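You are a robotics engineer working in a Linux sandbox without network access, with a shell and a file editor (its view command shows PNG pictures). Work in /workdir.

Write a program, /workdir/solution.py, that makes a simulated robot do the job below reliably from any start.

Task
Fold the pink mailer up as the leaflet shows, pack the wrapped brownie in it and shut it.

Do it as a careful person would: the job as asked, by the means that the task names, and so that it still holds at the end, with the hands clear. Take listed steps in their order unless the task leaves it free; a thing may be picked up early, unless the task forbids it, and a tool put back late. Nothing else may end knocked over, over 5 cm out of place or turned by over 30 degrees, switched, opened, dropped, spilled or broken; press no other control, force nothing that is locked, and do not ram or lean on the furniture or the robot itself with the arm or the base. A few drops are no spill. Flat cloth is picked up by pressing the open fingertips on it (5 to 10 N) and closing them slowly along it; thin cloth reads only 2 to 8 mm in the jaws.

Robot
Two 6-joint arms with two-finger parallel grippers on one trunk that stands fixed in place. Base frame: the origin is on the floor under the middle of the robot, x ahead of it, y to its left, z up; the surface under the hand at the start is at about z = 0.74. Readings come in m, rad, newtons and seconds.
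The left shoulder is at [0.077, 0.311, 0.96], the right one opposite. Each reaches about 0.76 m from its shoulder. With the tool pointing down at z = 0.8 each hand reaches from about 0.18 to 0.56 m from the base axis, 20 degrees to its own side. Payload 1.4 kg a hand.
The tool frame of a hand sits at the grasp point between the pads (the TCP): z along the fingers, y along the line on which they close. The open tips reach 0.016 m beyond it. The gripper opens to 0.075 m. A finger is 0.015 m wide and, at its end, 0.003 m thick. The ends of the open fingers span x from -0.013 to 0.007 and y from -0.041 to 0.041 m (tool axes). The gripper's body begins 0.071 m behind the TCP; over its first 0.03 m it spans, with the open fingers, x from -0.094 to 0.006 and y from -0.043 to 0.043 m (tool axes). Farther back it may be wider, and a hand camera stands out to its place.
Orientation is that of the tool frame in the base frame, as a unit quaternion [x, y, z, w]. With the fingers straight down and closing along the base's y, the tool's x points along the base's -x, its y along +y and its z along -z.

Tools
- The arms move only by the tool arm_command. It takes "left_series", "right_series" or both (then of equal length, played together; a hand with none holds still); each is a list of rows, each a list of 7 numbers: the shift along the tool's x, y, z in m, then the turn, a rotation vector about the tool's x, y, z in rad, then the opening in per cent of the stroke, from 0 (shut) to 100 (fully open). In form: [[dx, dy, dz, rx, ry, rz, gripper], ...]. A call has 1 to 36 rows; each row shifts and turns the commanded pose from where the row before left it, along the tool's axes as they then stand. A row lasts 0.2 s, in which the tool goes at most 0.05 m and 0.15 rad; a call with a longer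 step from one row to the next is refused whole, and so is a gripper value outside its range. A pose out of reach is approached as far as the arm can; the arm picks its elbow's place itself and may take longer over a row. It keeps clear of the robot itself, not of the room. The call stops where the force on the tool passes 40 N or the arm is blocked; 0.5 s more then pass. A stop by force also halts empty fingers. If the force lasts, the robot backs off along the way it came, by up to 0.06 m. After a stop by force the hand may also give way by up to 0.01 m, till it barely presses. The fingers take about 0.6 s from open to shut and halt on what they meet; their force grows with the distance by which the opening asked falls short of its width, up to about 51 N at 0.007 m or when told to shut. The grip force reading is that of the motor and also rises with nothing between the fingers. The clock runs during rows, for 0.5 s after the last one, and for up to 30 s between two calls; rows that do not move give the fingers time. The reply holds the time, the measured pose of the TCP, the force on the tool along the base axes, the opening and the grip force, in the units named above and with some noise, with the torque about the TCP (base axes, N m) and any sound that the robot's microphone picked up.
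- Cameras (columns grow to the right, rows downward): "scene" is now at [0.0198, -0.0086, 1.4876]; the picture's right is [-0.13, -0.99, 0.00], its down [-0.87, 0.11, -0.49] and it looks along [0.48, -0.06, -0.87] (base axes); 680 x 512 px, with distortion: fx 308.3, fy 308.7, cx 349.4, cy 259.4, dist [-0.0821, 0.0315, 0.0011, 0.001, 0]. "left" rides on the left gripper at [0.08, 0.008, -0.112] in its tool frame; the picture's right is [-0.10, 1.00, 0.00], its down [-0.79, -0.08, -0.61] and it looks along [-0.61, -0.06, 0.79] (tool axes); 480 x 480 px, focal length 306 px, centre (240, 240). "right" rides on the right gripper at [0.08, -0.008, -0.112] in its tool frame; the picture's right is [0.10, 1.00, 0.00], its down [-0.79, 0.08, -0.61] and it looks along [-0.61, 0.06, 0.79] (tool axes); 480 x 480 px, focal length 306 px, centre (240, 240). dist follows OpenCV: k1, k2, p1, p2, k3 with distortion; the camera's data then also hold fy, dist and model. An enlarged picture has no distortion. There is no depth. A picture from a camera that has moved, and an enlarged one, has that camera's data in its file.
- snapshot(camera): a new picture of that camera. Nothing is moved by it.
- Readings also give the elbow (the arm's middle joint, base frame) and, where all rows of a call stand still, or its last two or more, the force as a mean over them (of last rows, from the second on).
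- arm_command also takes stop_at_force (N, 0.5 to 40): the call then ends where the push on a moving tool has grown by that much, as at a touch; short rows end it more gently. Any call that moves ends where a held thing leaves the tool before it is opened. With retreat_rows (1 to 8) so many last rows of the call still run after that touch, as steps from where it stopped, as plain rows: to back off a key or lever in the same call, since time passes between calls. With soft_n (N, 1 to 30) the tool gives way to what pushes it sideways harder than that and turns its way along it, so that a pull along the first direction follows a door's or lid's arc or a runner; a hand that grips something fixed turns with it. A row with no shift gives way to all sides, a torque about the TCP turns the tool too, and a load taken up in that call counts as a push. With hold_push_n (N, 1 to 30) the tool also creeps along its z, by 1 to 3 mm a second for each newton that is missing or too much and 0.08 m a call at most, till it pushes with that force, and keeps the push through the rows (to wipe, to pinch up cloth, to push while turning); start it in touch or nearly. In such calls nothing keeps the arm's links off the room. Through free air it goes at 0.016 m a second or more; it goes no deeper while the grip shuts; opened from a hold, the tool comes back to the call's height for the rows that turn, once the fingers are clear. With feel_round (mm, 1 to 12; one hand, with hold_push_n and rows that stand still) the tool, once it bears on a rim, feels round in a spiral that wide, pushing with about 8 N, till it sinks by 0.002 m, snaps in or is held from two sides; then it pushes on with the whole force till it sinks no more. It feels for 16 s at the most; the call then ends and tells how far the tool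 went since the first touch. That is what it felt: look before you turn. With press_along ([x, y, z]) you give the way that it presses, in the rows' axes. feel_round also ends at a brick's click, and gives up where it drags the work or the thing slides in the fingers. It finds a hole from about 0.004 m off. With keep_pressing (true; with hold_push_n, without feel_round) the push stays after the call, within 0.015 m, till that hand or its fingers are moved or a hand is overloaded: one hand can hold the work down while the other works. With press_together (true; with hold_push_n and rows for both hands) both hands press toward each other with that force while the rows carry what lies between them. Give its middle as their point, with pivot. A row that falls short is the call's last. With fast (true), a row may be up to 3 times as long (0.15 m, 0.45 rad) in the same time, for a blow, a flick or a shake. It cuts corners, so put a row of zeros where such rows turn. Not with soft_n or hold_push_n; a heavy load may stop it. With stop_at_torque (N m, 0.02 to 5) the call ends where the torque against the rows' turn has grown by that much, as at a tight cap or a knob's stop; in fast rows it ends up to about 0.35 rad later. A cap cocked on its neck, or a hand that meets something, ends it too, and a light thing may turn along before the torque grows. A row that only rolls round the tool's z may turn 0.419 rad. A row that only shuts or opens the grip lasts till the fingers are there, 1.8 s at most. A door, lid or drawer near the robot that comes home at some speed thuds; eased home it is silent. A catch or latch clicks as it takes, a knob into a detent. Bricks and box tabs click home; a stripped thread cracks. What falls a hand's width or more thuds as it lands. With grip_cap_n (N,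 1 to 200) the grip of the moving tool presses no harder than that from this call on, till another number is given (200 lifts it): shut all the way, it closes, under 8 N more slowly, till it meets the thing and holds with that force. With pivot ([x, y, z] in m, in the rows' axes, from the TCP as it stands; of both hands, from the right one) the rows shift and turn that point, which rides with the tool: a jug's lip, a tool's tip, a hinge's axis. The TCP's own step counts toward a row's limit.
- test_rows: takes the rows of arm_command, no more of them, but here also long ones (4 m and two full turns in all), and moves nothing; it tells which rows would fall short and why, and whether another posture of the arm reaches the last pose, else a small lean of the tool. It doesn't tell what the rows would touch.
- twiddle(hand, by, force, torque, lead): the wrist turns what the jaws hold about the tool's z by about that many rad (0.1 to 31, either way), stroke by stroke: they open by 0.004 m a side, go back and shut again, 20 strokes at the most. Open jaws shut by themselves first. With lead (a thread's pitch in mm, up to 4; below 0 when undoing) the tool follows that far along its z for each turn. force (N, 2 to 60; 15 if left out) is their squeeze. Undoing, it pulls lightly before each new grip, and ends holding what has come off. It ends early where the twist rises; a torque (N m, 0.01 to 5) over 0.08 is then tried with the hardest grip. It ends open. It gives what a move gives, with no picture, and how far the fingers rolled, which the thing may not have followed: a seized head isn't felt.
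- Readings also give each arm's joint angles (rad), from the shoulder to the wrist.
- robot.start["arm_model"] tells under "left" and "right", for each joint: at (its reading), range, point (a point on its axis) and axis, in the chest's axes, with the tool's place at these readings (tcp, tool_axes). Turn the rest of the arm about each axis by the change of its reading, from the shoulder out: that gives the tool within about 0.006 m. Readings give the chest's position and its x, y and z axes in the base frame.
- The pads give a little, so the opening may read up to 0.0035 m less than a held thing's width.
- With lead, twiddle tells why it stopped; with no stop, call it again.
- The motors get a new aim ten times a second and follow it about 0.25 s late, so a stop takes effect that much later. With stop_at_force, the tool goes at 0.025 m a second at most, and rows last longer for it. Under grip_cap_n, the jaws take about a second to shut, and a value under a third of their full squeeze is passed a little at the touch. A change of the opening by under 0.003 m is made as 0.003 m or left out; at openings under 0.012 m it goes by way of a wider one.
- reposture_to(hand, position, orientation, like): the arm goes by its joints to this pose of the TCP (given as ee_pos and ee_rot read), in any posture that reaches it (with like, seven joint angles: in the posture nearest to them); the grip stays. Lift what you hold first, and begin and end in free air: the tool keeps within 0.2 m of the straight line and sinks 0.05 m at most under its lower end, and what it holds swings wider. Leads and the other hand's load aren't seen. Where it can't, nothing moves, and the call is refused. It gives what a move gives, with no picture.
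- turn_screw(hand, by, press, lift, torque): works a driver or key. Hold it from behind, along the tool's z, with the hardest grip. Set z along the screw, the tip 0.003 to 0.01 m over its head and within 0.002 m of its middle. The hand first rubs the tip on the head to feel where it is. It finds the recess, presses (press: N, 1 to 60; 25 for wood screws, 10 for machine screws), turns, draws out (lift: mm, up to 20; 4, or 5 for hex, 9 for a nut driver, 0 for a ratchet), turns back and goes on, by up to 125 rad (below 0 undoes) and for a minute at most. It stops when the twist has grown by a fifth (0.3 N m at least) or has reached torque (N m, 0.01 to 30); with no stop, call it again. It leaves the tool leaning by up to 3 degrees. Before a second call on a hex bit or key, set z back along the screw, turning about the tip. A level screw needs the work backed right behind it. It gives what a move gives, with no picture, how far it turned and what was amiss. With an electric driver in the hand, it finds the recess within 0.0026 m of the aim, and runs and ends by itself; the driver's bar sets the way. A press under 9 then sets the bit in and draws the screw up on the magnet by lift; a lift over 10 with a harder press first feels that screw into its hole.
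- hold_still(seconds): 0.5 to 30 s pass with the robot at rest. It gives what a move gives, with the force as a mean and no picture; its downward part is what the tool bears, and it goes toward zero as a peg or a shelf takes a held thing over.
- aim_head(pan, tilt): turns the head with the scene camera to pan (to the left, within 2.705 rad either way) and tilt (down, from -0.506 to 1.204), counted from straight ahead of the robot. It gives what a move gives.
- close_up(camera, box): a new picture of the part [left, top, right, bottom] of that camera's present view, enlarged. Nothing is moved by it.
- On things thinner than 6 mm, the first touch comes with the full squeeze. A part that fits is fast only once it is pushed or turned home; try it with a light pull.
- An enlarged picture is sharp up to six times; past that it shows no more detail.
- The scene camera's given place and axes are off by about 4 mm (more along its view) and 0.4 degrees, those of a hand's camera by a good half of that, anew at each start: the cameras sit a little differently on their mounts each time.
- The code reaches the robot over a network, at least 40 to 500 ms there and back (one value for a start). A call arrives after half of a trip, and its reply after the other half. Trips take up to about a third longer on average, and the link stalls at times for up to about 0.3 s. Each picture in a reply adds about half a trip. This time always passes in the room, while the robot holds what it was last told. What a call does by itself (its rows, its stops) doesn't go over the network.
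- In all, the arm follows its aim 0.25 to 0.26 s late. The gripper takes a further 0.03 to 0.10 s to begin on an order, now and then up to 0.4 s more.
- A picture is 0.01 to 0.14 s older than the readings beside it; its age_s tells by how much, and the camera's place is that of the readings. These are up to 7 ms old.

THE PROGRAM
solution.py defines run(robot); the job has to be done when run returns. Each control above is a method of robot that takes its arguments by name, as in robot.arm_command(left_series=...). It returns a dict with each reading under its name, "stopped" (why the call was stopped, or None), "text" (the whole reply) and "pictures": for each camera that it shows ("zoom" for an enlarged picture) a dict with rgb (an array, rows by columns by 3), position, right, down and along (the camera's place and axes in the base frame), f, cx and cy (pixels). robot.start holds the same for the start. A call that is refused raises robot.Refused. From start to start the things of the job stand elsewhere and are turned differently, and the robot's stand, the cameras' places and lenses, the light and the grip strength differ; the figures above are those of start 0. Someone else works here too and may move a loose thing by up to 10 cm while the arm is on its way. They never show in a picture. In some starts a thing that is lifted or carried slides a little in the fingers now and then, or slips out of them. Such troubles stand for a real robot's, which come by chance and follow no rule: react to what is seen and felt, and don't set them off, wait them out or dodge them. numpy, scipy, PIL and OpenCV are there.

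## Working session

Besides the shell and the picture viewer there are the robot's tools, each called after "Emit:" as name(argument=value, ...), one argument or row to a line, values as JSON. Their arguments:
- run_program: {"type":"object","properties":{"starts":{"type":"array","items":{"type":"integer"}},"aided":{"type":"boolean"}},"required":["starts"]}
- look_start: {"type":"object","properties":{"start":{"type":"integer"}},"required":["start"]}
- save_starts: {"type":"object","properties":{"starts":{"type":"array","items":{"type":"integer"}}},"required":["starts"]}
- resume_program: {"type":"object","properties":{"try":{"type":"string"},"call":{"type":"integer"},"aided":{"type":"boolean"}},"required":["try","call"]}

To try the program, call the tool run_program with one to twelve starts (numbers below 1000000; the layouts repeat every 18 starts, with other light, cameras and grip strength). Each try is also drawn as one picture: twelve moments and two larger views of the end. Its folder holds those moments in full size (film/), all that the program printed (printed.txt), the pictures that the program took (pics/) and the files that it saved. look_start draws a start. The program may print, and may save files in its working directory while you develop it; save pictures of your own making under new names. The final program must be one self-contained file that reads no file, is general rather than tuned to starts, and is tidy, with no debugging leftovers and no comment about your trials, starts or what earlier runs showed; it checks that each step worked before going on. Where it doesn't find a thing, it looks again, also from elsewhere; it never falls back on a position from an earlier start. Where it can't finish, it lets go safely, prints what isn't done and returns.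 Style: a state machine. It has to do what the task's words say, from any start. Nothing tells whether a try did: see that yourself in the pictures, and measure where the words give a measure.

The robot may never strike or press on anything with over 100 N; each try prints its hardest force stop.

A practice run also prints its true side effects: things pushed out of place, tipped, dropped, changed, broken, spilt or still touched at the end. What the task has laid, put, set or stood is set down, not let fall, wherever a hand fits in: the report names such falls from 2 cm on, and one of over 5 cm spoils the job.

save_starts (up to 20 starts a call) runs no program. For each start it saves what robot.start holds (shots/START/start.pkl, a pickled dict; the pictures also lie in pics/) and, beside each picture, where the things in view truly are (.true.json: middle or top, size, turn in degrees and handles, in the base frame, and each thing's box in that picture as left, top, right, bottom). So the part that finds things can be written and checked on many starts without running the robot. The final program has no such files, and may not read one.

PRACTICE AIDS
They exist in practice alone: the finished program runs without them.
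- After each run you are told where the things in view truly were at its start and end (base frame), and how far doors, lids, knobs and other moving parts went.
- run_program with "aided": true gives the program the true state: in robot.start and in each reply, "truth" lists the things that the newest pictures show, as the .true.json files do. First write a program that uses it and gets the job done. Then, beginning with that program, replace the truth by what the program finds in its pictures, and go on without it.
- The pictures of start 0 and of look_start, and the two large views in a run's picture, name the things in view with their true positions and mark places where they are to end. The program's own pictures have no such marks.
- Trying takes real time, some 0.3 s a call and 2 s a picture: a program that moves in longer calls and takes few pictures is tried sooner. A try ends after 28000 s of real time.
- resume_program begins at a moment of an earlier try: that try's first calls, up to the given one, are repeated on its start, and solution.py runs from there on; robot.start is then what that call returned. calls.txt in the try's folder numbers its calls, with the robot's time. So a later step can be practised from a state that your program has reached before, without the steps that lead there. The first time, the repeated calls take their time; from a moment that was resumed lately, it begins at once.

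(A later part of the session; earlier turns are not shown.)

```bash
cd /workdir && cat src/a_base.py src/b_arm.py
```

```text
import itertools
import re

import cv2
import numpy as np
from scipy.optimize import least_squares
from scipy.spatial.transform import Rotation

MM = 0.001
DEG = np.pi / 180
X, Y, Z = np.eye(3)


class Trouble(Exception):
    """A step cannot be finished."""


# ---------------------------------------------------------------- geometry

def unit(v):
    v = np.asarray(v, float)
    return v / np.linalg.norm(v)


def rot(v):
    return cv2.Rodrigues(np.asarray(v, float))[0]


def rotvec(R):
    return Rotation.from_matrix(R).as_rotvec()


def pose(p=(0, 0, 0), R=None):
    T = np.eye(4)
    T[:3, 3] = p
    if R is not None:
        T[:3, :3] = R
    return T


def pose6(x):
    return pose(x[:3], rot(x[3:]))


def inv(T):
    return pose(-T[:3, :3].T @ T[:3, 3], T[:3, :3].T)


def apply(T, p):
    return np.asarray(p, float) @ T[:3, :3].T + T[:3, 3]


def shifted(T, d):
    return pose(T[:3, 3] + d, T[:3, :3])


def turn_about(point, v):
    R = rot(v)
    return pose(point - R @ point, R)


def gap6(A, B):
    """Shift and turn that lead from pose A to pose B."""
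    return np.r_[B[:3, 3] - A[:3, 3], rotvec(B[:3, :3] @ A[:3, :3].T)]


def blend(A, B, t):
    d = gap6(A, B) * t
    return pose(A[:3, 3] + d[:3], rot(d[3:]) @ A[:3, :3])


def facing(z, x):
    """Rotation with the fingers along z and the camera's side towards x."""
    z = unit(z)
    x = unit(np.asarray(x, float) - z * np.dot(x, z))
    return np.c_[x, np.cross(z, x), z]


# -------------------------------------------------------------------- arms

JOINTS = [0, 1, 3, 4, 5, 6]
STIFFNESS = np.array([80, 80, 80, 10, 10, 10.0])      # N m / rad
DRAG = [[0.009, 0.006, 0.017, 0.017, 0.020, 0.016],   # rad that friction holds a joint back, moving up
        [0.004, 0.013, 0.019, 0.022, 0.019, 0.013]]   # and down
MOST_LEAD = 0.13                                      # an aim farther beyond the tool makes the robot stop as blocked
OPEN = 75                                             # mm between the fingers
TIP = np.array([0.0, 0.0, 0.016])                     # middle of the fingers' ends, from the TCP
TIP_CORNERS = np.array([(0.0045, y, 0.0157) for y in (-0.0397, 0.0397)])   # what its camera sees of an open hand's ends
# The hand's corners that stand out farthest, from the fingertips: its camera, its jaws' rail and its wrist.
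HAND = np.array([(0.102, y, z) for y in (-0.02, 0.02) for z in (-0.122, -0.158)]
                + [(x, y, -0.095) for x in (0.006, -0.094) for y in (-0.046, 0.046)] + [(-0.01, 0, -0.2)])
TRUNK_FRONT, TRUNK_TOP = 0.15, 0.90                   # the plate that the shoulders stand on
# Expected size of each calibration term: base, joint zeros, camera mount, gear play, sag.
CALIBRATION_SPREAD = np.r_[[0.01] * 3, [0.02] * 3, [0.06] * 6, [0.004] * 3, [0.01] * 3, [0.002] * 6, [0.1] * 6]


class Chain:
    """The arm's kinematics as the motors know them."""

    def __init__(self, model, chest):
        self.at = np.array(model["at"])[JOINTS]
        self.low, self.high = np.array(model["range"])[JOINTS].T
        self.point = np.array(model["point"])[JOINTS] + chest
        self.axis = np.array([unit(model["axis"][j]) for j in JOINTS])
        axes = Rotation.from_matrix(np.array(model["tool_axes"]).T).as_matrix()
        self.tool = pose(np.array(model["tcp"]) + chest, axes)

    def forward(self, q):
        """Tool pose, joint axes and joint points."""
        R, t = np.eye(3), np.zeros(3)
        axes, points = np.empty((6, 3)), np.empty((6, 3))
        for j in range(6):
            axes[j], points[j] = R @ self.axis[j], R @ self.point[j] + t
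            R = R @ rot(self.axis[j] * (q[j] - self.at[j]))
            t = points[j] - R @ self.point[j]
        return pose(t, R) @ self.tool, axes, points

    def jacobian(self, q, at=(0, 0, 0)):
        T, axes, points = self.forward(q)
        return np.vstack([np.cross(axes, apply(T, at) - points).T, axes.T])

    def weight_torque(self, q):
        T, axes, points = self.forward(q)
        moment = np.cross(apply(T, [-0.04, 0, -0.12]) - points, -8 * Z)
        moment[:3] += np.cross((points[2] + points[3]) / 2 - points[:3], -15 * Z)
        moment[:2] += np.cross((points[2] - points[1]) / 2, -15 * Z)
        return (axes * moment).sum(1)


class Arm:
    """One arm: where its fingertips truly are, and what to command to get them somewhere."""

    def __init__(self, name, start):
        self.name = name
        self.side = 1 if name == "right" else -1
        self.chain = Chain(start["arm_model"][name], start["chest position"])
        self.aim = self.read_pose(start)
        self.mount = inv(self.aim) @ Picture(start["pictures"][name]).pose
        self.grip = OPEN
        self.way = np.zeros(6)                        # the way each joint last moved
        self.push = np.zeros(3)
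        self.adrift = False
        self.known = 0                                # pictures that its calibration rests on
        self.drag = np.array(DRAG)
        self.terms = np.zeros(len(CALIBRATION_SPREAD))
        self.tip_from_camera = inv(self.mount) @ pose(TIP)
        self.update(start)
        self.goal = self.tip

    def read_pose(self, reply):
        return pose(reply[self.name + "_ee_pos"], Rotation.from_quat(reply[self.name + "_ee_rot"]).as_matrix())

    def refine(self, q, T, trust):
        """Joint angles near q that agree with the tool pose T."""
        weight = np.array([1, 1, 1, 0.15, 0.15, 0.15]) * trust
        A = self.chain.jacobian(q) * weight[:, None]
        self.q = q + np.linalg.solve(A.T @ A + np.eye(6), A.T @ (gap6(self.chain.forward(q)[0], T) * weight))

    def learn(self):
        """After a move through free air, correct the friction of the joints that moved."""
        short = (self.planned - self.q) * self.way
        for j in np.nonzero((self.travel > 0.015) & (np.abs(short) < 0.02))[0]:
            self.drag[int(self.way[j] < 0), j] += 0.2 * (short[j] - 0.001)

    def update(self, reply):
        self.refine(np.array(reply[self.name + "_joint angles"])[JOINTS], self.read_pose(reply), 3)
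        self.gap = reply[self.name + "_finger_gap"] / MM

    def camera_at(self, q, way, terms=None):
        t = self.terms if terms is None else terms
        sag = t[24:30] * self.chain.weight_torque(q) / STIFFNESS
        T = self.chain.forward(q + t[6:12] + (t[18:24] - 0.0025) * way + sag)[0]
        base = shifted(turn_about(self.chain.point[0], t[3:6]), t[:3])
        return base @ T @ pose6(t[12:18]) @ self.mount

    def tip_at(self, q, way):
        return self.camera_at(q, way) @ self.tip_from_camera

    @property
    def camera(self):
        return self.camera_at(self.q, self.way)

    @property
    def tip(self):
        return self.tip_at(self.q, self.way)

    def solve(self, T, q=None):
        """Joint readings that put the fingertips at T, or None if T is out of reach."""
        q = self.chain.at if q is None else q
        weight = np.array([1, 1, 1, 0.2, 0.2, 0.2])
        for _ in range(50):
            miss = gap6(self.tip_at(q, 0), T) * weight
            if np.abs(miss).max() < 5e-5:
                return q
            A = self.chain.jacobian(q, TIP) * weight[:, None]
            step = np.linalg.solve(A.T @ A + 1e-5 * np.eye(6), A.T @ miss)
            q = np.clip(q + step * min(1, 0.4 / np.abs(step).max()), self.chain.low + 0.06, self.chain.high - 0.06)
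        return None

    def reaches(self, T):
        corners = apply(T, HAND)
        clear = (corners[:, 0] > TRUNK_FRONT + 0.015) | (corners[:, 2] > TRUNK_TOP + 0.02)
        return clear.all() and self.solve(T) is not None

    def stiffness(self, direction):
        """Newtons that it takes to push the fingertips a metre that way."""
        return 1 / ((self.chain.jacobian(self.q, TIP)[:3].T @ direction) ** 2 / STIFFNESS).sum()

    def friction(self, q, way):
        """How far the command has to lead each joint to keep it moving that way."""
        lead = np.where(way > 0, self.drag[0], self.drag[1])
        lead[1] += 0.0023 * abs(self.chain.weight_torque(q)[1])
        return lead * way

    def plan(self, steps):
        """Motor aims and grips, row by row, for a list of Steps."""
        rows, way = [], self.way
        reached = turned = q = self.planned if self.push.any() else self.q
        T, push = self.goal, self.push
        for step in steps:
            end = T if step.pose is None else step.pose
            grip = self.grip if step.grip is None else step.grip
            d = gap6(T, end)
            n = max(step.rows, int(np.ceil(max(np.linalg.norm(d[:3]), 0.17 * np.linalg.norm(d[3:])) / (step.pace * MM))))
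            for k in range(1, n + 1):
                q = self.solve(blend(T, end, k / n), q)
                if q is None:
                    raise Trouble(f"the {self.name} hand cannot reach {np.round(end[:3, 3], 3)}")
                need = q - (self.terms[18:24] - 0.0025) * way - reached
                moving = np.abs(need) > 0.002
                new_way = np.where(moving, np.sign(need), way)
                if k == 1 and (new_way != way).any():
                    rows.append((self.motor_aim(reached, new_way, push), self.grip))
                turned, way = np.where(new_way != way, reached, turned), new_way
                reached = np.where(moving, q - (self.terms[18:24] - 0.0025) * way, reached)
                force = push + (step.push - push) * k / n
                rows.append((self.motor_aim(reached, way, force), self.grip + (grip - self.grip) * k / n))
            T, push, self.grip = end, step.push, grip
        self.goal, self.push, self.way = T, push, way
        self.planned, self.travel = reached, np.abs(reached - turned)
        return rows

    def motor_aim(self, q, way, force):
        lean = self.chain.jacobian(q, TIP)[:3].T @ force / STIFFNESS
        lean *= min(1, MOST_LEAD / (np.linalg.norm(self.chain.jacobian(q)[:3] @ lean) + 1e-9))
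        return self.chain.forward(np.clip(q + self.friction(q, way) + lean, self.chain.low, self.chain.high))[0]

    def calibrate(self, views):
        """Fit the arm's errors to (joints, ways, true camera pose) triples; returns the usual miss that is left."""
        weight = np.r_[[1 / 0.0006] * 3, [1 / 0.003] * 3]

        def misses(x):
            gaps = [gap6(self.camera_at(q, way, x * CALIBRATION_SPREAD), T) * weight for q, way, T in views]
            return np.r_[np.concatenate(gaps), x]

        fit = least_squares(misses, self.terms / CALIBRATION_SPREAD, loss="soft_l1", f_scale=2, max_nfev=15)
        self.terms = fit.x * CALIBRATION_SPREAD
        self.goal = self.tip
        return np.median(np.linalg.norm((fit.fun[:6 * len(views)].reshape(-1, 6) / weight)[:, :3], axis=1))

    def find_tips(self, picture, ends):
        """Place the fingertips by the pixels at which the hand's camera has seen the end of each."""
        if all(ends):
            seen = np.array([np.median(pixels, 0) for pixels in ends])
            fit = least_squares(lambda x: (picture.pixels(apply(inv(self.mount), TIP_CORNERS + x)) - seen).ravel(), np.zeros(3))
            self.tip_from_camera = inv(self.mount) @ pose(TIP + fit.x)
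            self.goal = self.tip


class Step:
    """A straight piece of a hand's path: end pose, mm a row, opening in mm, and force to bear on the work."""

    def __init__(self, pose=None, pace=20, grip=None, push=(0, 0, 0), rows=1):
        self.pose, self.pace, self.grip, self.push, self.rows = pose, pace, grip, np.array(push, float), rows


class Hands:
    """Both arms behind the robot's arm_command."""

    def __init__(self, robot):
        self.robot = robot
        self.left, self.right = Arm("left", robot.start), Arm("right", robot.start)
        self.both = (self.left, self.right)
        self.reply = robot.start
        self.clicks = 0

    def take(self, reply):
        self.reply = reply
        self.clicks += sum(line.count("click") for line in reply["text"].splitlines() if line.startswith("heard"))
        for arm in self.both:
            arm.update(reply)

    def move(self, paths):
        """Play {arm: [Step, ...]} together."""
        plans = {arm: arm.plan(steps) for arm, steps in paths.items()}
        count = max(map(len, plans.values()))
        todo = [{arm: rows[min(k, len(rows) - 1)] for arm, rows in plans.items()} for k in range(count)]
        while todo:
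            series, source = {arm.name + "_series": [] for arm in todo[0]}, []
            for k, ends in enumerate(todo):
                gaps = [gap6(arm.aim, T) for arm, (T, _) in ends.items()]
                parts = 1 + int(max(max(np.linalg.norm(d[:3]) / 0.049, np.linalg.norm(d[3:]) / 0.148) for d in gaps))
                if len(source) + parts > 36:
                    break
                source += [k] * parts
                for (arm, (T, grip)), left_over in itertools.product(ends.items(), range(parts, 0, -1)):
                    aim = blend(arm.aim, T, 1 / left_over)
                    step, arm.aim = inv(arm.aim) @ aim, aim
                    row = np.r_[step[:3, 3], rotvec(step[:3, :3]), np.clip(100 * grip / OPEN, 0, 100)]
                    series[arm.name + "_series"].append(row.tolist())
            self.take(self.robot.arm_command(**series))
            stop = self.reply["stopped"]
            if stop:
                holding = {arm: (arm.aim, arm.grip) for arm in self.both if arm not in plans and arm.push.any()}
                self.lose_aims()
                if "left the tool" not in stop:
                    raise Trouble("the arms were " + stop)
                row = source[int(re.search(r"row (\d+)", stop)[1]) - 1]
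                todo = [{**ends, **holding} for ends in todo[min(row + 1, len(todo) - 1):]]
                continue
            if "out of reach" in self.reply["text"]:
                raise Trouble("a pose was out of reach")
            todo = todo[source[-1] + 1:]

    def grip(self, arm, opening, force=200):
        """Work the fingers alone, to this opening or till they press with this force."""
        arm.grip = opening
        rows = [[0, 0, 0, 0, 0, 0, 100 * opening / OPEN]] * (3 if force > 50 else 6)
        self.take(self.robot.arm_command(**{arm.name + "_series": rows}, grip_cap_n=force))
        if self.reply["stopped"]:
            self.lose_aims()

    def lose_aims(self):
        """A stop sets both arms' aims to about where they stand."""
        for arm in self.both:
            arm.aim, arm.adrift = arm.read_pose(self.reply), True

    def anchor(self, arm):
        """In free air, tell the arm its aim outright, which a stop may have shifted."""
        self.take(self.robot.reposture_to(hand=arm.name, position=arm.aim[:3, 3].tolist(), like=self.reply[arm.name + "_joint angles"],
                                          orientation=Rotation.from_matrix(arm.aim[:3, :3]).as_quat().tolist()))
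        arm.adrift = False

    def glide(self, paths):
        """Move through free air, come to rest, and learn from where the arms end."""
        for arm in paths:
            if arm.adrift:
                self.anchor(arm)
        self.move({arm: steps + [Step(push=steps[-1].push, rows=2)] for arm, steps in paths.items()})
        for arm in paths:
            arm.learn()

    def place(self, paths, within=0.001):
        """Glide, then correct until the fingertips are where they should be."""
        self.glide(paths)
        for _ in range(3):
            off = [arm for arm in paths if np.linalg.norm(arm.tip[:3, 3] - arm.goal[:3, 3]) > within]
            if off:
                self.move({arm: [Step(rows=2)] for arm in off})
```

```bash
cd /workdir && cat src/e_job.py
```

```text
# ------------------------------------------------------------ working on it
# Places on the mailer are in mm and are given for the right hand; the left hand gets their mirror image.
# A hand's lean is (out, near, spin) in degrees: its body leans out to its own side and near to the robot,
# and spin turns its camera from the robot's side to its own side.

SQUARE = -90 * DEG
FLAT_PLACE = np.array([0.33, 0, SQUARE])              # here the hands reach the flat lid
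WORK_PLACE = np.array([0.39, 0, SQUARE])              # and here they have room in front of the front wall
# Place and lean of the hand for each calibration picture.
VIEWS = [((70, -20, 150), (10, 10, 0)), ((60, 20, 90), (0, 0, 70)), ((90, 30, 70), (45, 0, 0)), ((-10, 0, 90), (25, 0, 90)),
         ((120, 0, 90), (20, 0, -40)), ((30, -60, 80), (10, -15, 10)), ((40, -70, 110), (35, 35, -20)),
         ((110, -60, 70), (50, -10, 40)), ((20, 40, 100), (15, 30, 30)), ((0, -50, 70), (5, 0, 0))]
# Spots at which a finger can press on the flat blank.
PRESS_SPOTS = {name: [(u * MM, v * MM, CARD) for u in range(-190, 191, 10) for v in range(-100, 261, 10)
                      if cv2.pointPolygonTest(np.float32(outline), (u, v), True) > 12] for name, (*_, outline) in PANELS.items()}
SLIDING = 0.38                                        # friction of the card on the table
GENTLE = 4                                            # N of grip that leave no dent in the brownie
LOCKED = 90, 81, 99                                   # the creases of a side wall whose tabs are home
ON_WALL, ON_LID = (38, 0, 90), (60, 0, 90)            # leans for pinching the front wall and the standing lid
SETBACKS = 10
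ramp = np.interp


def leaning(arm, out, near, spin):
    return rot(X * arm.side * out * DEG) @ rot(-Y * near * DEG) @ rot(Z * arm.side * spin * DEG) @ facing(-Z, -X)


def edge_on(out, near):
    """This lean, spun so that the finger's end lies level: a corner of it would dig into the card."""
    return out, near, -np.arctan2(np.sin(near * DEG), np.tan(out * DEG)) / DEG


def on(name, point, angles):
    """Where a point of the flat blank goes when the creases are folded so."""
    return apply(fold(angles)[name], np.array(point) * MM) / MM


def turned(name, direction, angles):
    return fold(angles)[name][:3, :3] @ np.array(direction, float)


def backed(T, distance):
    return T @ pose(-Z * distance * MM)


def require(condition, trouble):
    if not condition:
        raise Trouble(trouble)


class Bench:
    """The robot at the table, and the small skills that the job's steps are made of."""

    def __init__(self, robot):
        self.robot, self.hands, self.eyes = robot, Hands(robot), Eyes(robot)
        self.left, self.right = self.hands.both

    @property
    def mailer(self):
        return self.eyes.mailer

    def at(self, arm, point, lean, gap=0):
        """Pose with a finger's end at this point: the outer finger of this gap, or the inner one of a gap below 0."""
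        place = pose(np.array(point) * [arm.side, 1, 1] * MM, rot(-Z * SQUARE) @ leaning(arm, *lean))
        return self.mailer.frame @ place @ pose(Y * arm.side * gap / 2 * MM)

    def along(self, arm, direction):
        return self.mailer.frame[:3, :3] @ (np.array(direction, float) * [arm.side, 1, 1])

    def beside(self, arm, T, shift):
        return shifted(T, self.along(arm, shift) * MM)

    def lag(self, arm):
        """By how many mm the fingertips have fallen short of their goal."""
        return np.linalg.norm(arm.goal[:3, 3] - arm.tip[:3, 3]) / MM

    def go(self, arm, *steps):
        self.hands.move({arm: list(steps)})

    def glide(self, arm, *steps):
        self.hands.glide({arm: list(steps)})

    def place(self, arm, *steps):
        self.hands.place({arm: list(steps)})

    def leave(self, arm, shift):
        """Stop pushing and move off."""
        self.go(arm, Step(rows=2), Step(self.beside(arm, arm.goal, shift)))

    def let_go(self, arm, opening, distance=90):
        """Stop pushing, open, and draw back along the fingers."""
        self.go(arm, Step(arm.tip, rows=2))
        self.hands.grip(arm, opening)
        self.go(arm, Step(backed(arm.goal, distance)))

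    def park(self, *arms):
        """Move out sideways, then to where the hands hide nothing."""
        paths = {}
        for arm in arms:
            x, y, z = arm.goal[:3, 3]
            aside = pose([min(x, 0.45), -arm.side * max(-arm.side * y, 0.22), max(z, TABLE_Z + 0.13)], leaning(arm, 20, 15, 0))
            rest = pose([0.27, -0.33 * arm.side, TABLE_Z + 0.19], leaning(arm, 0, 0, 0))
            paths[arm] = [Step(aside, 25), Step(rest, 35)] if z < TABLE_Z + 0.18 else [Step(rest, 35)]
        self.hands.move(paths)

    def hold_down(self, arm, point, lean, force, above=60):
        """Press the flat card onto the table with shut fingers."""
        self.go(arm, Step(self.at(arm, (*point, above), lean), 30, 0))
        self.glide(arm, Step(self.at(arm, (*point, 11), lean), 15))
        self.go(arm, Step(self.at(arm, (*point, 3), lean), 4), Step(push=-force * Z, rows=2))

    def pinch(self, arm, point, lean, opening):
        """Take a standing panel between the fingers."""
        target = self.at(arm, point, lean)
        self.go(arm, Step(backed(target, 85), 25, opening))
        self.glide(arm, Step(target, 15))
        self.hands.grip(arm, 0)
        require(arm.gap > 1.2, "the fingers missed the card")

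    def calibrate(self, arms, views):
        """Learn the arms' errors from their own cameras' views of the flat blank; tells whether it lay still."""
        middle = on_table([np.clip(self.mailer.x[0], 0.34, 0.4), np.clip(self.mailer.x[1], -0.05, 0.1), SQUARE])
        before = {arm: arm.terms for arm in arms}
        for arm in arms:
            seen, ends = [], ([], [])
            for point, lean in views:
                target = pose(apply(middle, np.array(point) * [arm.side, 1, 1] * MM), leaning(arm, *lean))
                if not arm.reaches(target):
                    continue
                self.glide(arm, Step(target, 25, OPEN), Step())
                picture = Picture(self.robot.snapshot(camera=arm.name)["pictures"][arm.name], gripper=True)
                arm.refine(arm.q, picture.pose @ inv(arm.mount), 30)
                picture.pose = arm.camera
                camera = self.mailer.locate_camera(picture, 0.01, 0.1, (40, 30, 20, 14, 8, 5, 3, 3))
                if camera is not None and np.linalg.norm(camera[:3, 3] - picture.pose[:3, 3]) < 0.035:
                    seen.append((arm.q, arm.way, camera))
                    arm.calibrate(seen)
                for found, corner in zip(ends, TIP_CORNERS):
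                    found.append(finger_end(picture, picture.pixels(apply(inv(arm.mount), corner))))
            arm.find_tips(picture, [[end for end in found if end is not None] for found in ends])
            arm.known = len(seen) if seen and arm.calibrate(seen) < 0.002 else 0
            self.park(arm)
        if self.eyes.measure() > 0.002:
            for arm in arms:
                arm.terms, arm.known = before[arm], 0
                arm.goal = arm.tip
        return all(arm.known >= 0.6 * len(views) for arm in arms)

    def short_of_leaflet(self, x):
        """This place for the flat blank, or as much nearer the robot as keeps its lid off what stands behind."""
        room, edge = self.eyes.table.room(), RIM[RIM_PANEL == NAMES.index("tuck")]
        places = [x - X * back for back in np.arange(0, 0.06, 0.003)]
        return next((p for p in places if room(apply(on_table(p), edge)) > 0.006), places[-1])

    def drag_to(self, target):
        """Slide and turn the blank, stage by stage, under a finger of each hand."""
        for _ in range(10):
            miss = target - self.mailer.x
            miss[2] = (miss[2] + np.pi) % (2 * np.pi) - np.pi
            if (np.abs(miss) < [0.009, 0.015, 5.5 * DEG]).all():
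                return
            goal = self.mailer.x + miss / max(1, abs(miss[2]) / (28 * DEG), np.linalg.norm(miss[:2]) / 0.16)
            self.drag(self.short_of_leaflet(goal) if self.mailer["back"] < 30 else goal)
            self.eyes.measure()
        raise Trouble("the blank does not follow the fingers")

    def drag(self, goal, force=12):
        start, end, half = (on_table(x) for x in (self.mailer.x, goal, (self.mailer.x + goal) / 2))
        moves = fold(self.mailer.angles)
        spots = np.array([spot for name, spots in PRESS_SPOTS.items() if moves[name][2, 2] > 0.99 for spot in spots])
        strokes = {}
        for arm in self.hands.both:
            ideal = [np.clip(half[0, 3] - 0.01, 0.31, 0.42), min(half[1, 3] - 0.145 * arm.side, 0.36), TABLE_Z]
            for spot in sorted(spots, key=lambda spot: np.linalg.norm(apply(half, spot) - ideal)):
                x, y, _ = apply(half, spot)
                R = leaning(arm, *edge_on(ramp(-y * arm.side, [0.14, 0.38], [42, 12]), ramp(x, [0.33, 0.5], [0, 20])))
                strokes[arm] = [pose(apply(frame, spot), R) for frame in (start, end)]
                if all(arm.reaches(T) and T[0, 3] > 0.285 for T in strokes[arm]):
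                    break
            else:
                raise Trouble("the blank is out of reach")
        self.hands.move({arm: [Step(backed(a, 70), 30, 0)] for arm, (a, _) in strokes.items()})
        self.hands.glide({arm: [Step(shifted(a, 0.01 * Z), 15)] for arm, (a, _) in strokes.items()})
        self.hands.move({arm: [Step(a, 4), Step(push=-force * Z, rows=2)] for arm, (a, _) in strokes.items()})
        rows = int(max(np.linalg.norm(b[:3, 3] - a[:3, 3]) for a, b in strokes.values()) / 0.008) + 1
        paths = {}
        for arm, (a, b) in strokes.items():
            way = unit(b[:3, 3] - a[:3, 3] + 1e-9)
            pull, b = force * (SLIDING * way - Z), shifted(b, 0.004 * way)
            paths[arm] = [Step(push=pull, rows=2), Step(b, 8, push=pull, rows=rows), Step(push=-force * Z, rows=2),
                          Step(rows=2), Step(backed(b, 70))]
        self.hands.move(paths)
        self.mailer.x = np.array(goal)

    def scoop(self, arm, name, edge, lift):
        """Push an open finger against a flat flap's edge, and bend the flap up with this force till it stays up."""
        flap, own = "right " + name, f"{arm.name} {name}"
        lean = 10, ramp(self.mailer.x[0] + edge[1] * MM, [0.47, 0.52], [0, 8]), 0

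        def on_edge(angle, shift=(0, 0, 0)):
            return self.at(arm, on(flap, (*edge, 0.5), {flap: angle}) + shift, lean, OPEN)

        def push(angle, inward, upward):
            return self.along(arm, turned(flap, (-inward, 0, upward), {flap: angle}))

        for force in 5 + 1.3 * lift + np.array([0, 1.5, 0.5, 2.5, 1.5]):
            if self.mailer[own] > 9:
                break
            now = max(self.mailer[own], 0)
            down = ramp(now, [1, 3], [-2, 0])
            self.go(arm, Step(on_edge(now, (7, 0, 45)), 30, OPEN))
            self.place(arm, Step(on_edge(now, (6, 0, 6.5)), 12))
            self.go(arm, Step(on_edge(now, (6, 0, -0.5)), 3, push=down * Z, rows=3),
                    Step(on_edge(now, (-2, 0, -0.5)), 3, push=push(now, 2, down)),
                    Step(on_edge(now), 3, push=push(now, force, 0.75 * down), rows=3))
            self.go(arm, *[Step(on_edge(t), 10, push=push(t, force * ramp(t, [15, 40], [1, 0.6]), ramp(t, [0, 15], [0, lift])))
                           for t in np.linspace(now, 45, 7)[1:]])
            self.go(arm, Step(rows=2), Step(self.beside(arm, arm.goal, (20, 0, 12)), 10),
                    Step(self.at(arm, (edge[0] + 90, min(edge[1], 140), 80), (20, 15, 0), OPEN)))
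            self.eyes.measure({own: 16})
        require(self.mailer[own] > 9, f"the {name} does not come up")

    def fold_ears(self, arm):
        for which in ("front", "back"):
            self.fold_ear(arm, which)

    def fold_ear(self, arm, which):
        """Fold an ear in, and so much farther that it springs back to about square."""
        name, ear = f"{arm.name} {which} ear", f"right {which} ear"

        def step(angle, force):
            angles = {"front": 90, "back": self.mailer["back"], ear: angle}
            if which == "back":
                lean = [ramp(angle, [90, 135], ends) for ends in ((45, 15), (30, 45), (0, 30))]
            else:
                lean = ramp(angle, [130, 165], [60, 65]), 3, 0
            point = on(ear, (123, 78 if which == "back" else -78, ramp(angle, [90, 165], [-4, -1])), angles)
            return Step(self.at(arm, point, lean), 12, 0, self.along(arm, turned(ear, (0, 0, force), angles)))

        for force in (1.1, 2, 3):
            if self.mailer[name] > 76:
                break
            first = min(self.mailer[name], 70) - 22
            near = self.beside(arm, step(first, 0).pose, (50, 0, 25))
            self.go(arm, Step(self.beside(arm, near, (20, -40 if which == "back" else 0, 15)), 25, 0), Step(near))
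            self.glide(arm, step(first, 0))
            self.go(arm, *[step(angle, force) for angle in np.r_[np.linspace(first, 90, 9)[1:], np.linspace(90, 165, 7)[1:]]])
            self.go(arm, *[step(angle, max(0, angle - 90) / 70) for angle in np.linspace(165, 70, 7)[1:]])
            self.leave(arm, (70, 0, 30))
            self.eyes.measure({"back": self.mailer["back"], f"{arm.name} front ear": 88, name: 88})
        require(self.mailer[name] > 76, f"the {name} does not stay in")

    def roll_side(self, arm, holder):
        """Raise a side wall and roll its inner half over the ears, between the open fingers."""
        def step(outer, over):
            top = ramp(over, [0, 26, 113, 159, 180], [0, 13, 99, 99, 70])
            angles = {"right outer": outer, "right top": top, "right inner": over - top}
            point = on("right inner", (ramp(over, [30, 90], [185, 199]), -5, -1.5), angles)
            reach = point - (90.5, -5, 37)            # from where the other finger bears on the outer wall
            out, gap = min(60, np.arctan2(reach[2], -reach[0]) / DEG), np.linalg.norm(reach)
            if over < 60:
                out, gap = ramp(outer, [0, 45], [57, 60]), ramp(outer + over, [40, 110], [0, 58])
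            if out < -4:
                out, gap = -4, (60 - point[2]) * 0.07 - reach[0]
            point[2] = max(point[2], 4)
            push = turned("right inner", (0, 0, ramp(over, [10, 25, 90, 150, 165], [1.2, 3, 2.2, 2.2, 0])), angles)
            push = push * [ramp(over, [90, 115], [1, 0]), 1, 1] - Z * ramp(over, [105, 120, 150, 162], [0, 3, 3, 0])
            return Step(self.at(arm, point, (out, ramp(outer, [0, 60], [15, 30]), 0), -gap), 8, gap, self.along(arm, push))

        name, lean, level = arm.name + " outer", (57, 15, 0), holder.goal
        self.go(arm, Step(self.at(arm, (235, -25, 40), lean), 25, 0))
        self.glide(arm, Step(self.at(arm, (228, -35, 4), lean), 10))
        tilt = turn_about(apply(self.mailer.frame, [-0.088 * arm.side, 0, 0]), -self.mailer.frame[:3, 1] * arm.side * 7 * DEG)
        self.go(holder, Step(rows=2), Step(shifted(tilt @ level, 0.003 * Z), 4, rows=4), Step(rows=2))
        self.go(arm, Step(self.at(arm, (185, -25, 4), lean), 8))
        self.go(holder, Step(level, 4, rows=4), Step(push=-5 * Z, rows=2))
        self.eyes.measure({"back": 90, "front": 89, name: max(self.mailer[name], 8)})
        require(min(self.mailer["back"], self.mailer["front"]) > 82 and holder.gap > 1.2, "the walls have slipped from the hand")
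        require(self.mailer[name] > 3, "the side flap did not come up")
        self.go(arm, *[step(t, min(8, t / 2)) for t in range(0, 91, 10)], *[step(90, over) for over in range(20, 91, 10)])
        self.go(arm, *[step(90, over) for over in range(100, 151, 10)])
        self.go(arm, *[step(90, over) for over in (156, 162, 168, 174, 180, 180)])
        self.mailer.angles.update(zip((name, arm.name + " top", arm.name + " inner"), LOCKED))

    def lock_side(self, arm):
        """Pinch the rolled wall lightly and draw it down, till its tabs click into the floor."""
        before, lean = self.hands.clicks, (0, 35, 0)
        for squeeze, push in ((4, 10), (6, 14), (10, 20), (4, 12)):
            self.go(arm, Step(self.at(arm, (85, 0, 21), lean), 6, min(arm.grip, 20), rows=2), Step(rows=2))
            self.hands.grip(arm, 0, squeeze)
            require(5 < arm.gap < 16, "the side wall is not between the fingers")
            self.go(arm, Step(push=-push * Z, rows=3), Step(push=-push * Z, rows=2))
            self.go(arm, Step(arm.tip, rows=2))
            if self.hands.clicks > before:
                return
            self.hands.grip(arm, arm.gap + 5)
        raise Trouble("the tabs did not click")

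    def take_brownie(self, tilts):
        """Grip it gently, the hand tilted along it by one of these angles; returns its pose in the hand."""
        arm, place = self.right, on_table(self.eyes.brownie)
        for tilt, turn in itertools.product(tilts, (0, np.pi)):
            lying = place @ pose(R=rot(Z * turn))
            grasp = lying @ pose([-0.004, 0, 0.011], facing(-Z, -X) @ rot(-Y * tilt * DEG))
            if arm.reaches(grasp) and arm.reaches(backed(grasp, 70)):
                break
        else:
            raise Trouble("the brownie is out of reach")
        self.go(arm, Step(backed(grasp, 70), 25, OPEN))
        self.place(arm, Step(backed(grasp, 40), 15))
        self.glide(arm, Step(grasp, 10))
        self.hands.grip(arm, 38, GENTLE)
        require(self.holds_brownie, "the fingers missed the brownie")
        self.in_hand = inv(grasp) @ lying

    @property
    def holds_brownie(self):
        return self.right.grip == 38 and 47 < self.right.gap < 58

    def set_brownie(self, x, height):
        """Carry it at this height to x and set it down."""
        arm = self.right
        ends = [on_table(x + Z * turn) @ inv(self.in_hand) for turn in (0, np.pi)]
        end = min(ends, key=lambda T: (not arm.reaches(T), np.linalg.norm(gap6(arm.goal, T)[3:])))
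        self.go(arm, Step(shifted(arm.goal, Z * (end[2, 3] + height - arm.goal[2, 3])), 8), Step(shifted(end, Z * height), 15))
        require(self.holds_brownie, "the brownie slipped")
        self.place(arm, Step(shifted(end, 0.004 * Z), 8))
        self.go(arm, Step(end, 3), Step(rows=2))
        self.hands.grip(arm, OPEN, GENTLE)
        self.go(arm, Step(backed(end, 70), 15))
        self.hands.grip(arm, OPEN)

    def bear_on(self, arm, step, stages, force, most, others=lambda value: {}):
        """Follow step(value, force) stage by stage, bearing on the card as hard as it needs; returns that force."""
        for values in stages:
            self.hands.move({arm: [step(value, force) for value in values], **others(values[-1])})
            direction = unit(step(values[-1], 2).push - step(values[-1], 1).push)
            for _ in range(4):
                behind = (arm.goal[:3, 3] - arm.tip[:3, 3]) @ direction
                force = float(np.clip(force + 0.7 * arm.stiffness(direction) * behind, 0.5, most))
                if behind < 0.0025:
                    break
                self.go(arm, *[step(values[-1], force)] * 2)
        return force

    def on_tuck(self, arm, lid, tuck, push, gap=None):
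        """The near finger on the tuck and the far one behind the lid; push is along the tuck and onto it."""
        angles, lean = {"back": 90, "lid": lid, "tuck": tuck}, (42, ramp(lid, [0, 70], [ramp(tuck, [0, 112], [0, -6]), 35]), 90)
        point = on("tuck", (-15, 259, -ramp(tuck, [0, 60, 90, 110], [7, 4.5, 4, 3])), angles)
        if gap is None:
            normal, across = turned("lid", -Z, angles), rot(-Z * SQUARE) @ leaning(self.right, *lean) @ -Y
            gap = (normal @ (on("lid", (0, 200, 0), angles) - point) + ramp(lid, [40, 70], [3, 0])) / (normal @ across)
        return Step(self.at(arm, point, lean, -gap), 8, gap, self.along(arm, turned("tuck", (0, *push), angles)))

    def on_lid(self, arm, lid, near, gap, force):
        """The far finger on the lid, near its front edge."""
        angles = {"back": 90, "lid": lid}
        return Step(self.at(arm, on("lid", (-15, 194, -3.5), angles), (42, near, 90), gap), 6, gap,
                    self.along(arm, turned("lid", (0, 0, force), angles)))

    def squeeze_wing(self, arm):
        """Fold a wing right over onto the lid, so that it springs back to a little past square."""
        def step(angle):
            angles = {"back": 90, "right wing": angle}
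            point = on("right wing", (ramp(angle, [90, 150], [116, 110]), 170, 0), angles) + Y * ramp(angle, [0, 70, 110], [4, 2.5, 0])
            gap = max(ramp(angle, [110, 140], [70, 58.5]) - point[1], 4)
            push = turned("right wing", (0, 0, ramp(angle, [0, 12], [0, 2.1])), angles)
            push *= ramp(angle, [140, 165], [1, 0]), ramp(angle, [110, 135], [1, 0]), 1
            return Step(self.at(arm, point, (ramp(angle, [60, 150], [60, 77]), 0, 90), -gap), 8, gap, self.along(arm, push))

        self.go(arm, Step(self.at(arm, (150, 60, 135), ON_LID), grip=8), Step(self.at(arm, (145, 72, 130), ON_LID)))
        self.glide(arm, step(-12))
        self.go(arm, *map(step, np.linspace(0, 90, 10)))
        self.go(arm, *map(step, np.linspace(100, 165, 8)))
        self.hands.grip(arm, 0, 20)
        require(4 < arm.gap < 12, f"the {arm.name} wing is not between the fingers")
        self.mailer.angles[arm.name + " wing"] = 172

    def release_wing(self, arm):
        self.hands.grip(arm, 12)
        self.go(arm, Step(self.at(arm, (46, 60, 114), (75, 0, 90), 66), 8, 66), Step(self.at(arm, (100, 62, 122), (68, 0, 90), 66), 12),
                Step(self.at(arm, (150, 58, 130), ON_LID, 66)))
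        self.mailer.angles[arm.name + " wing"] = 103
```

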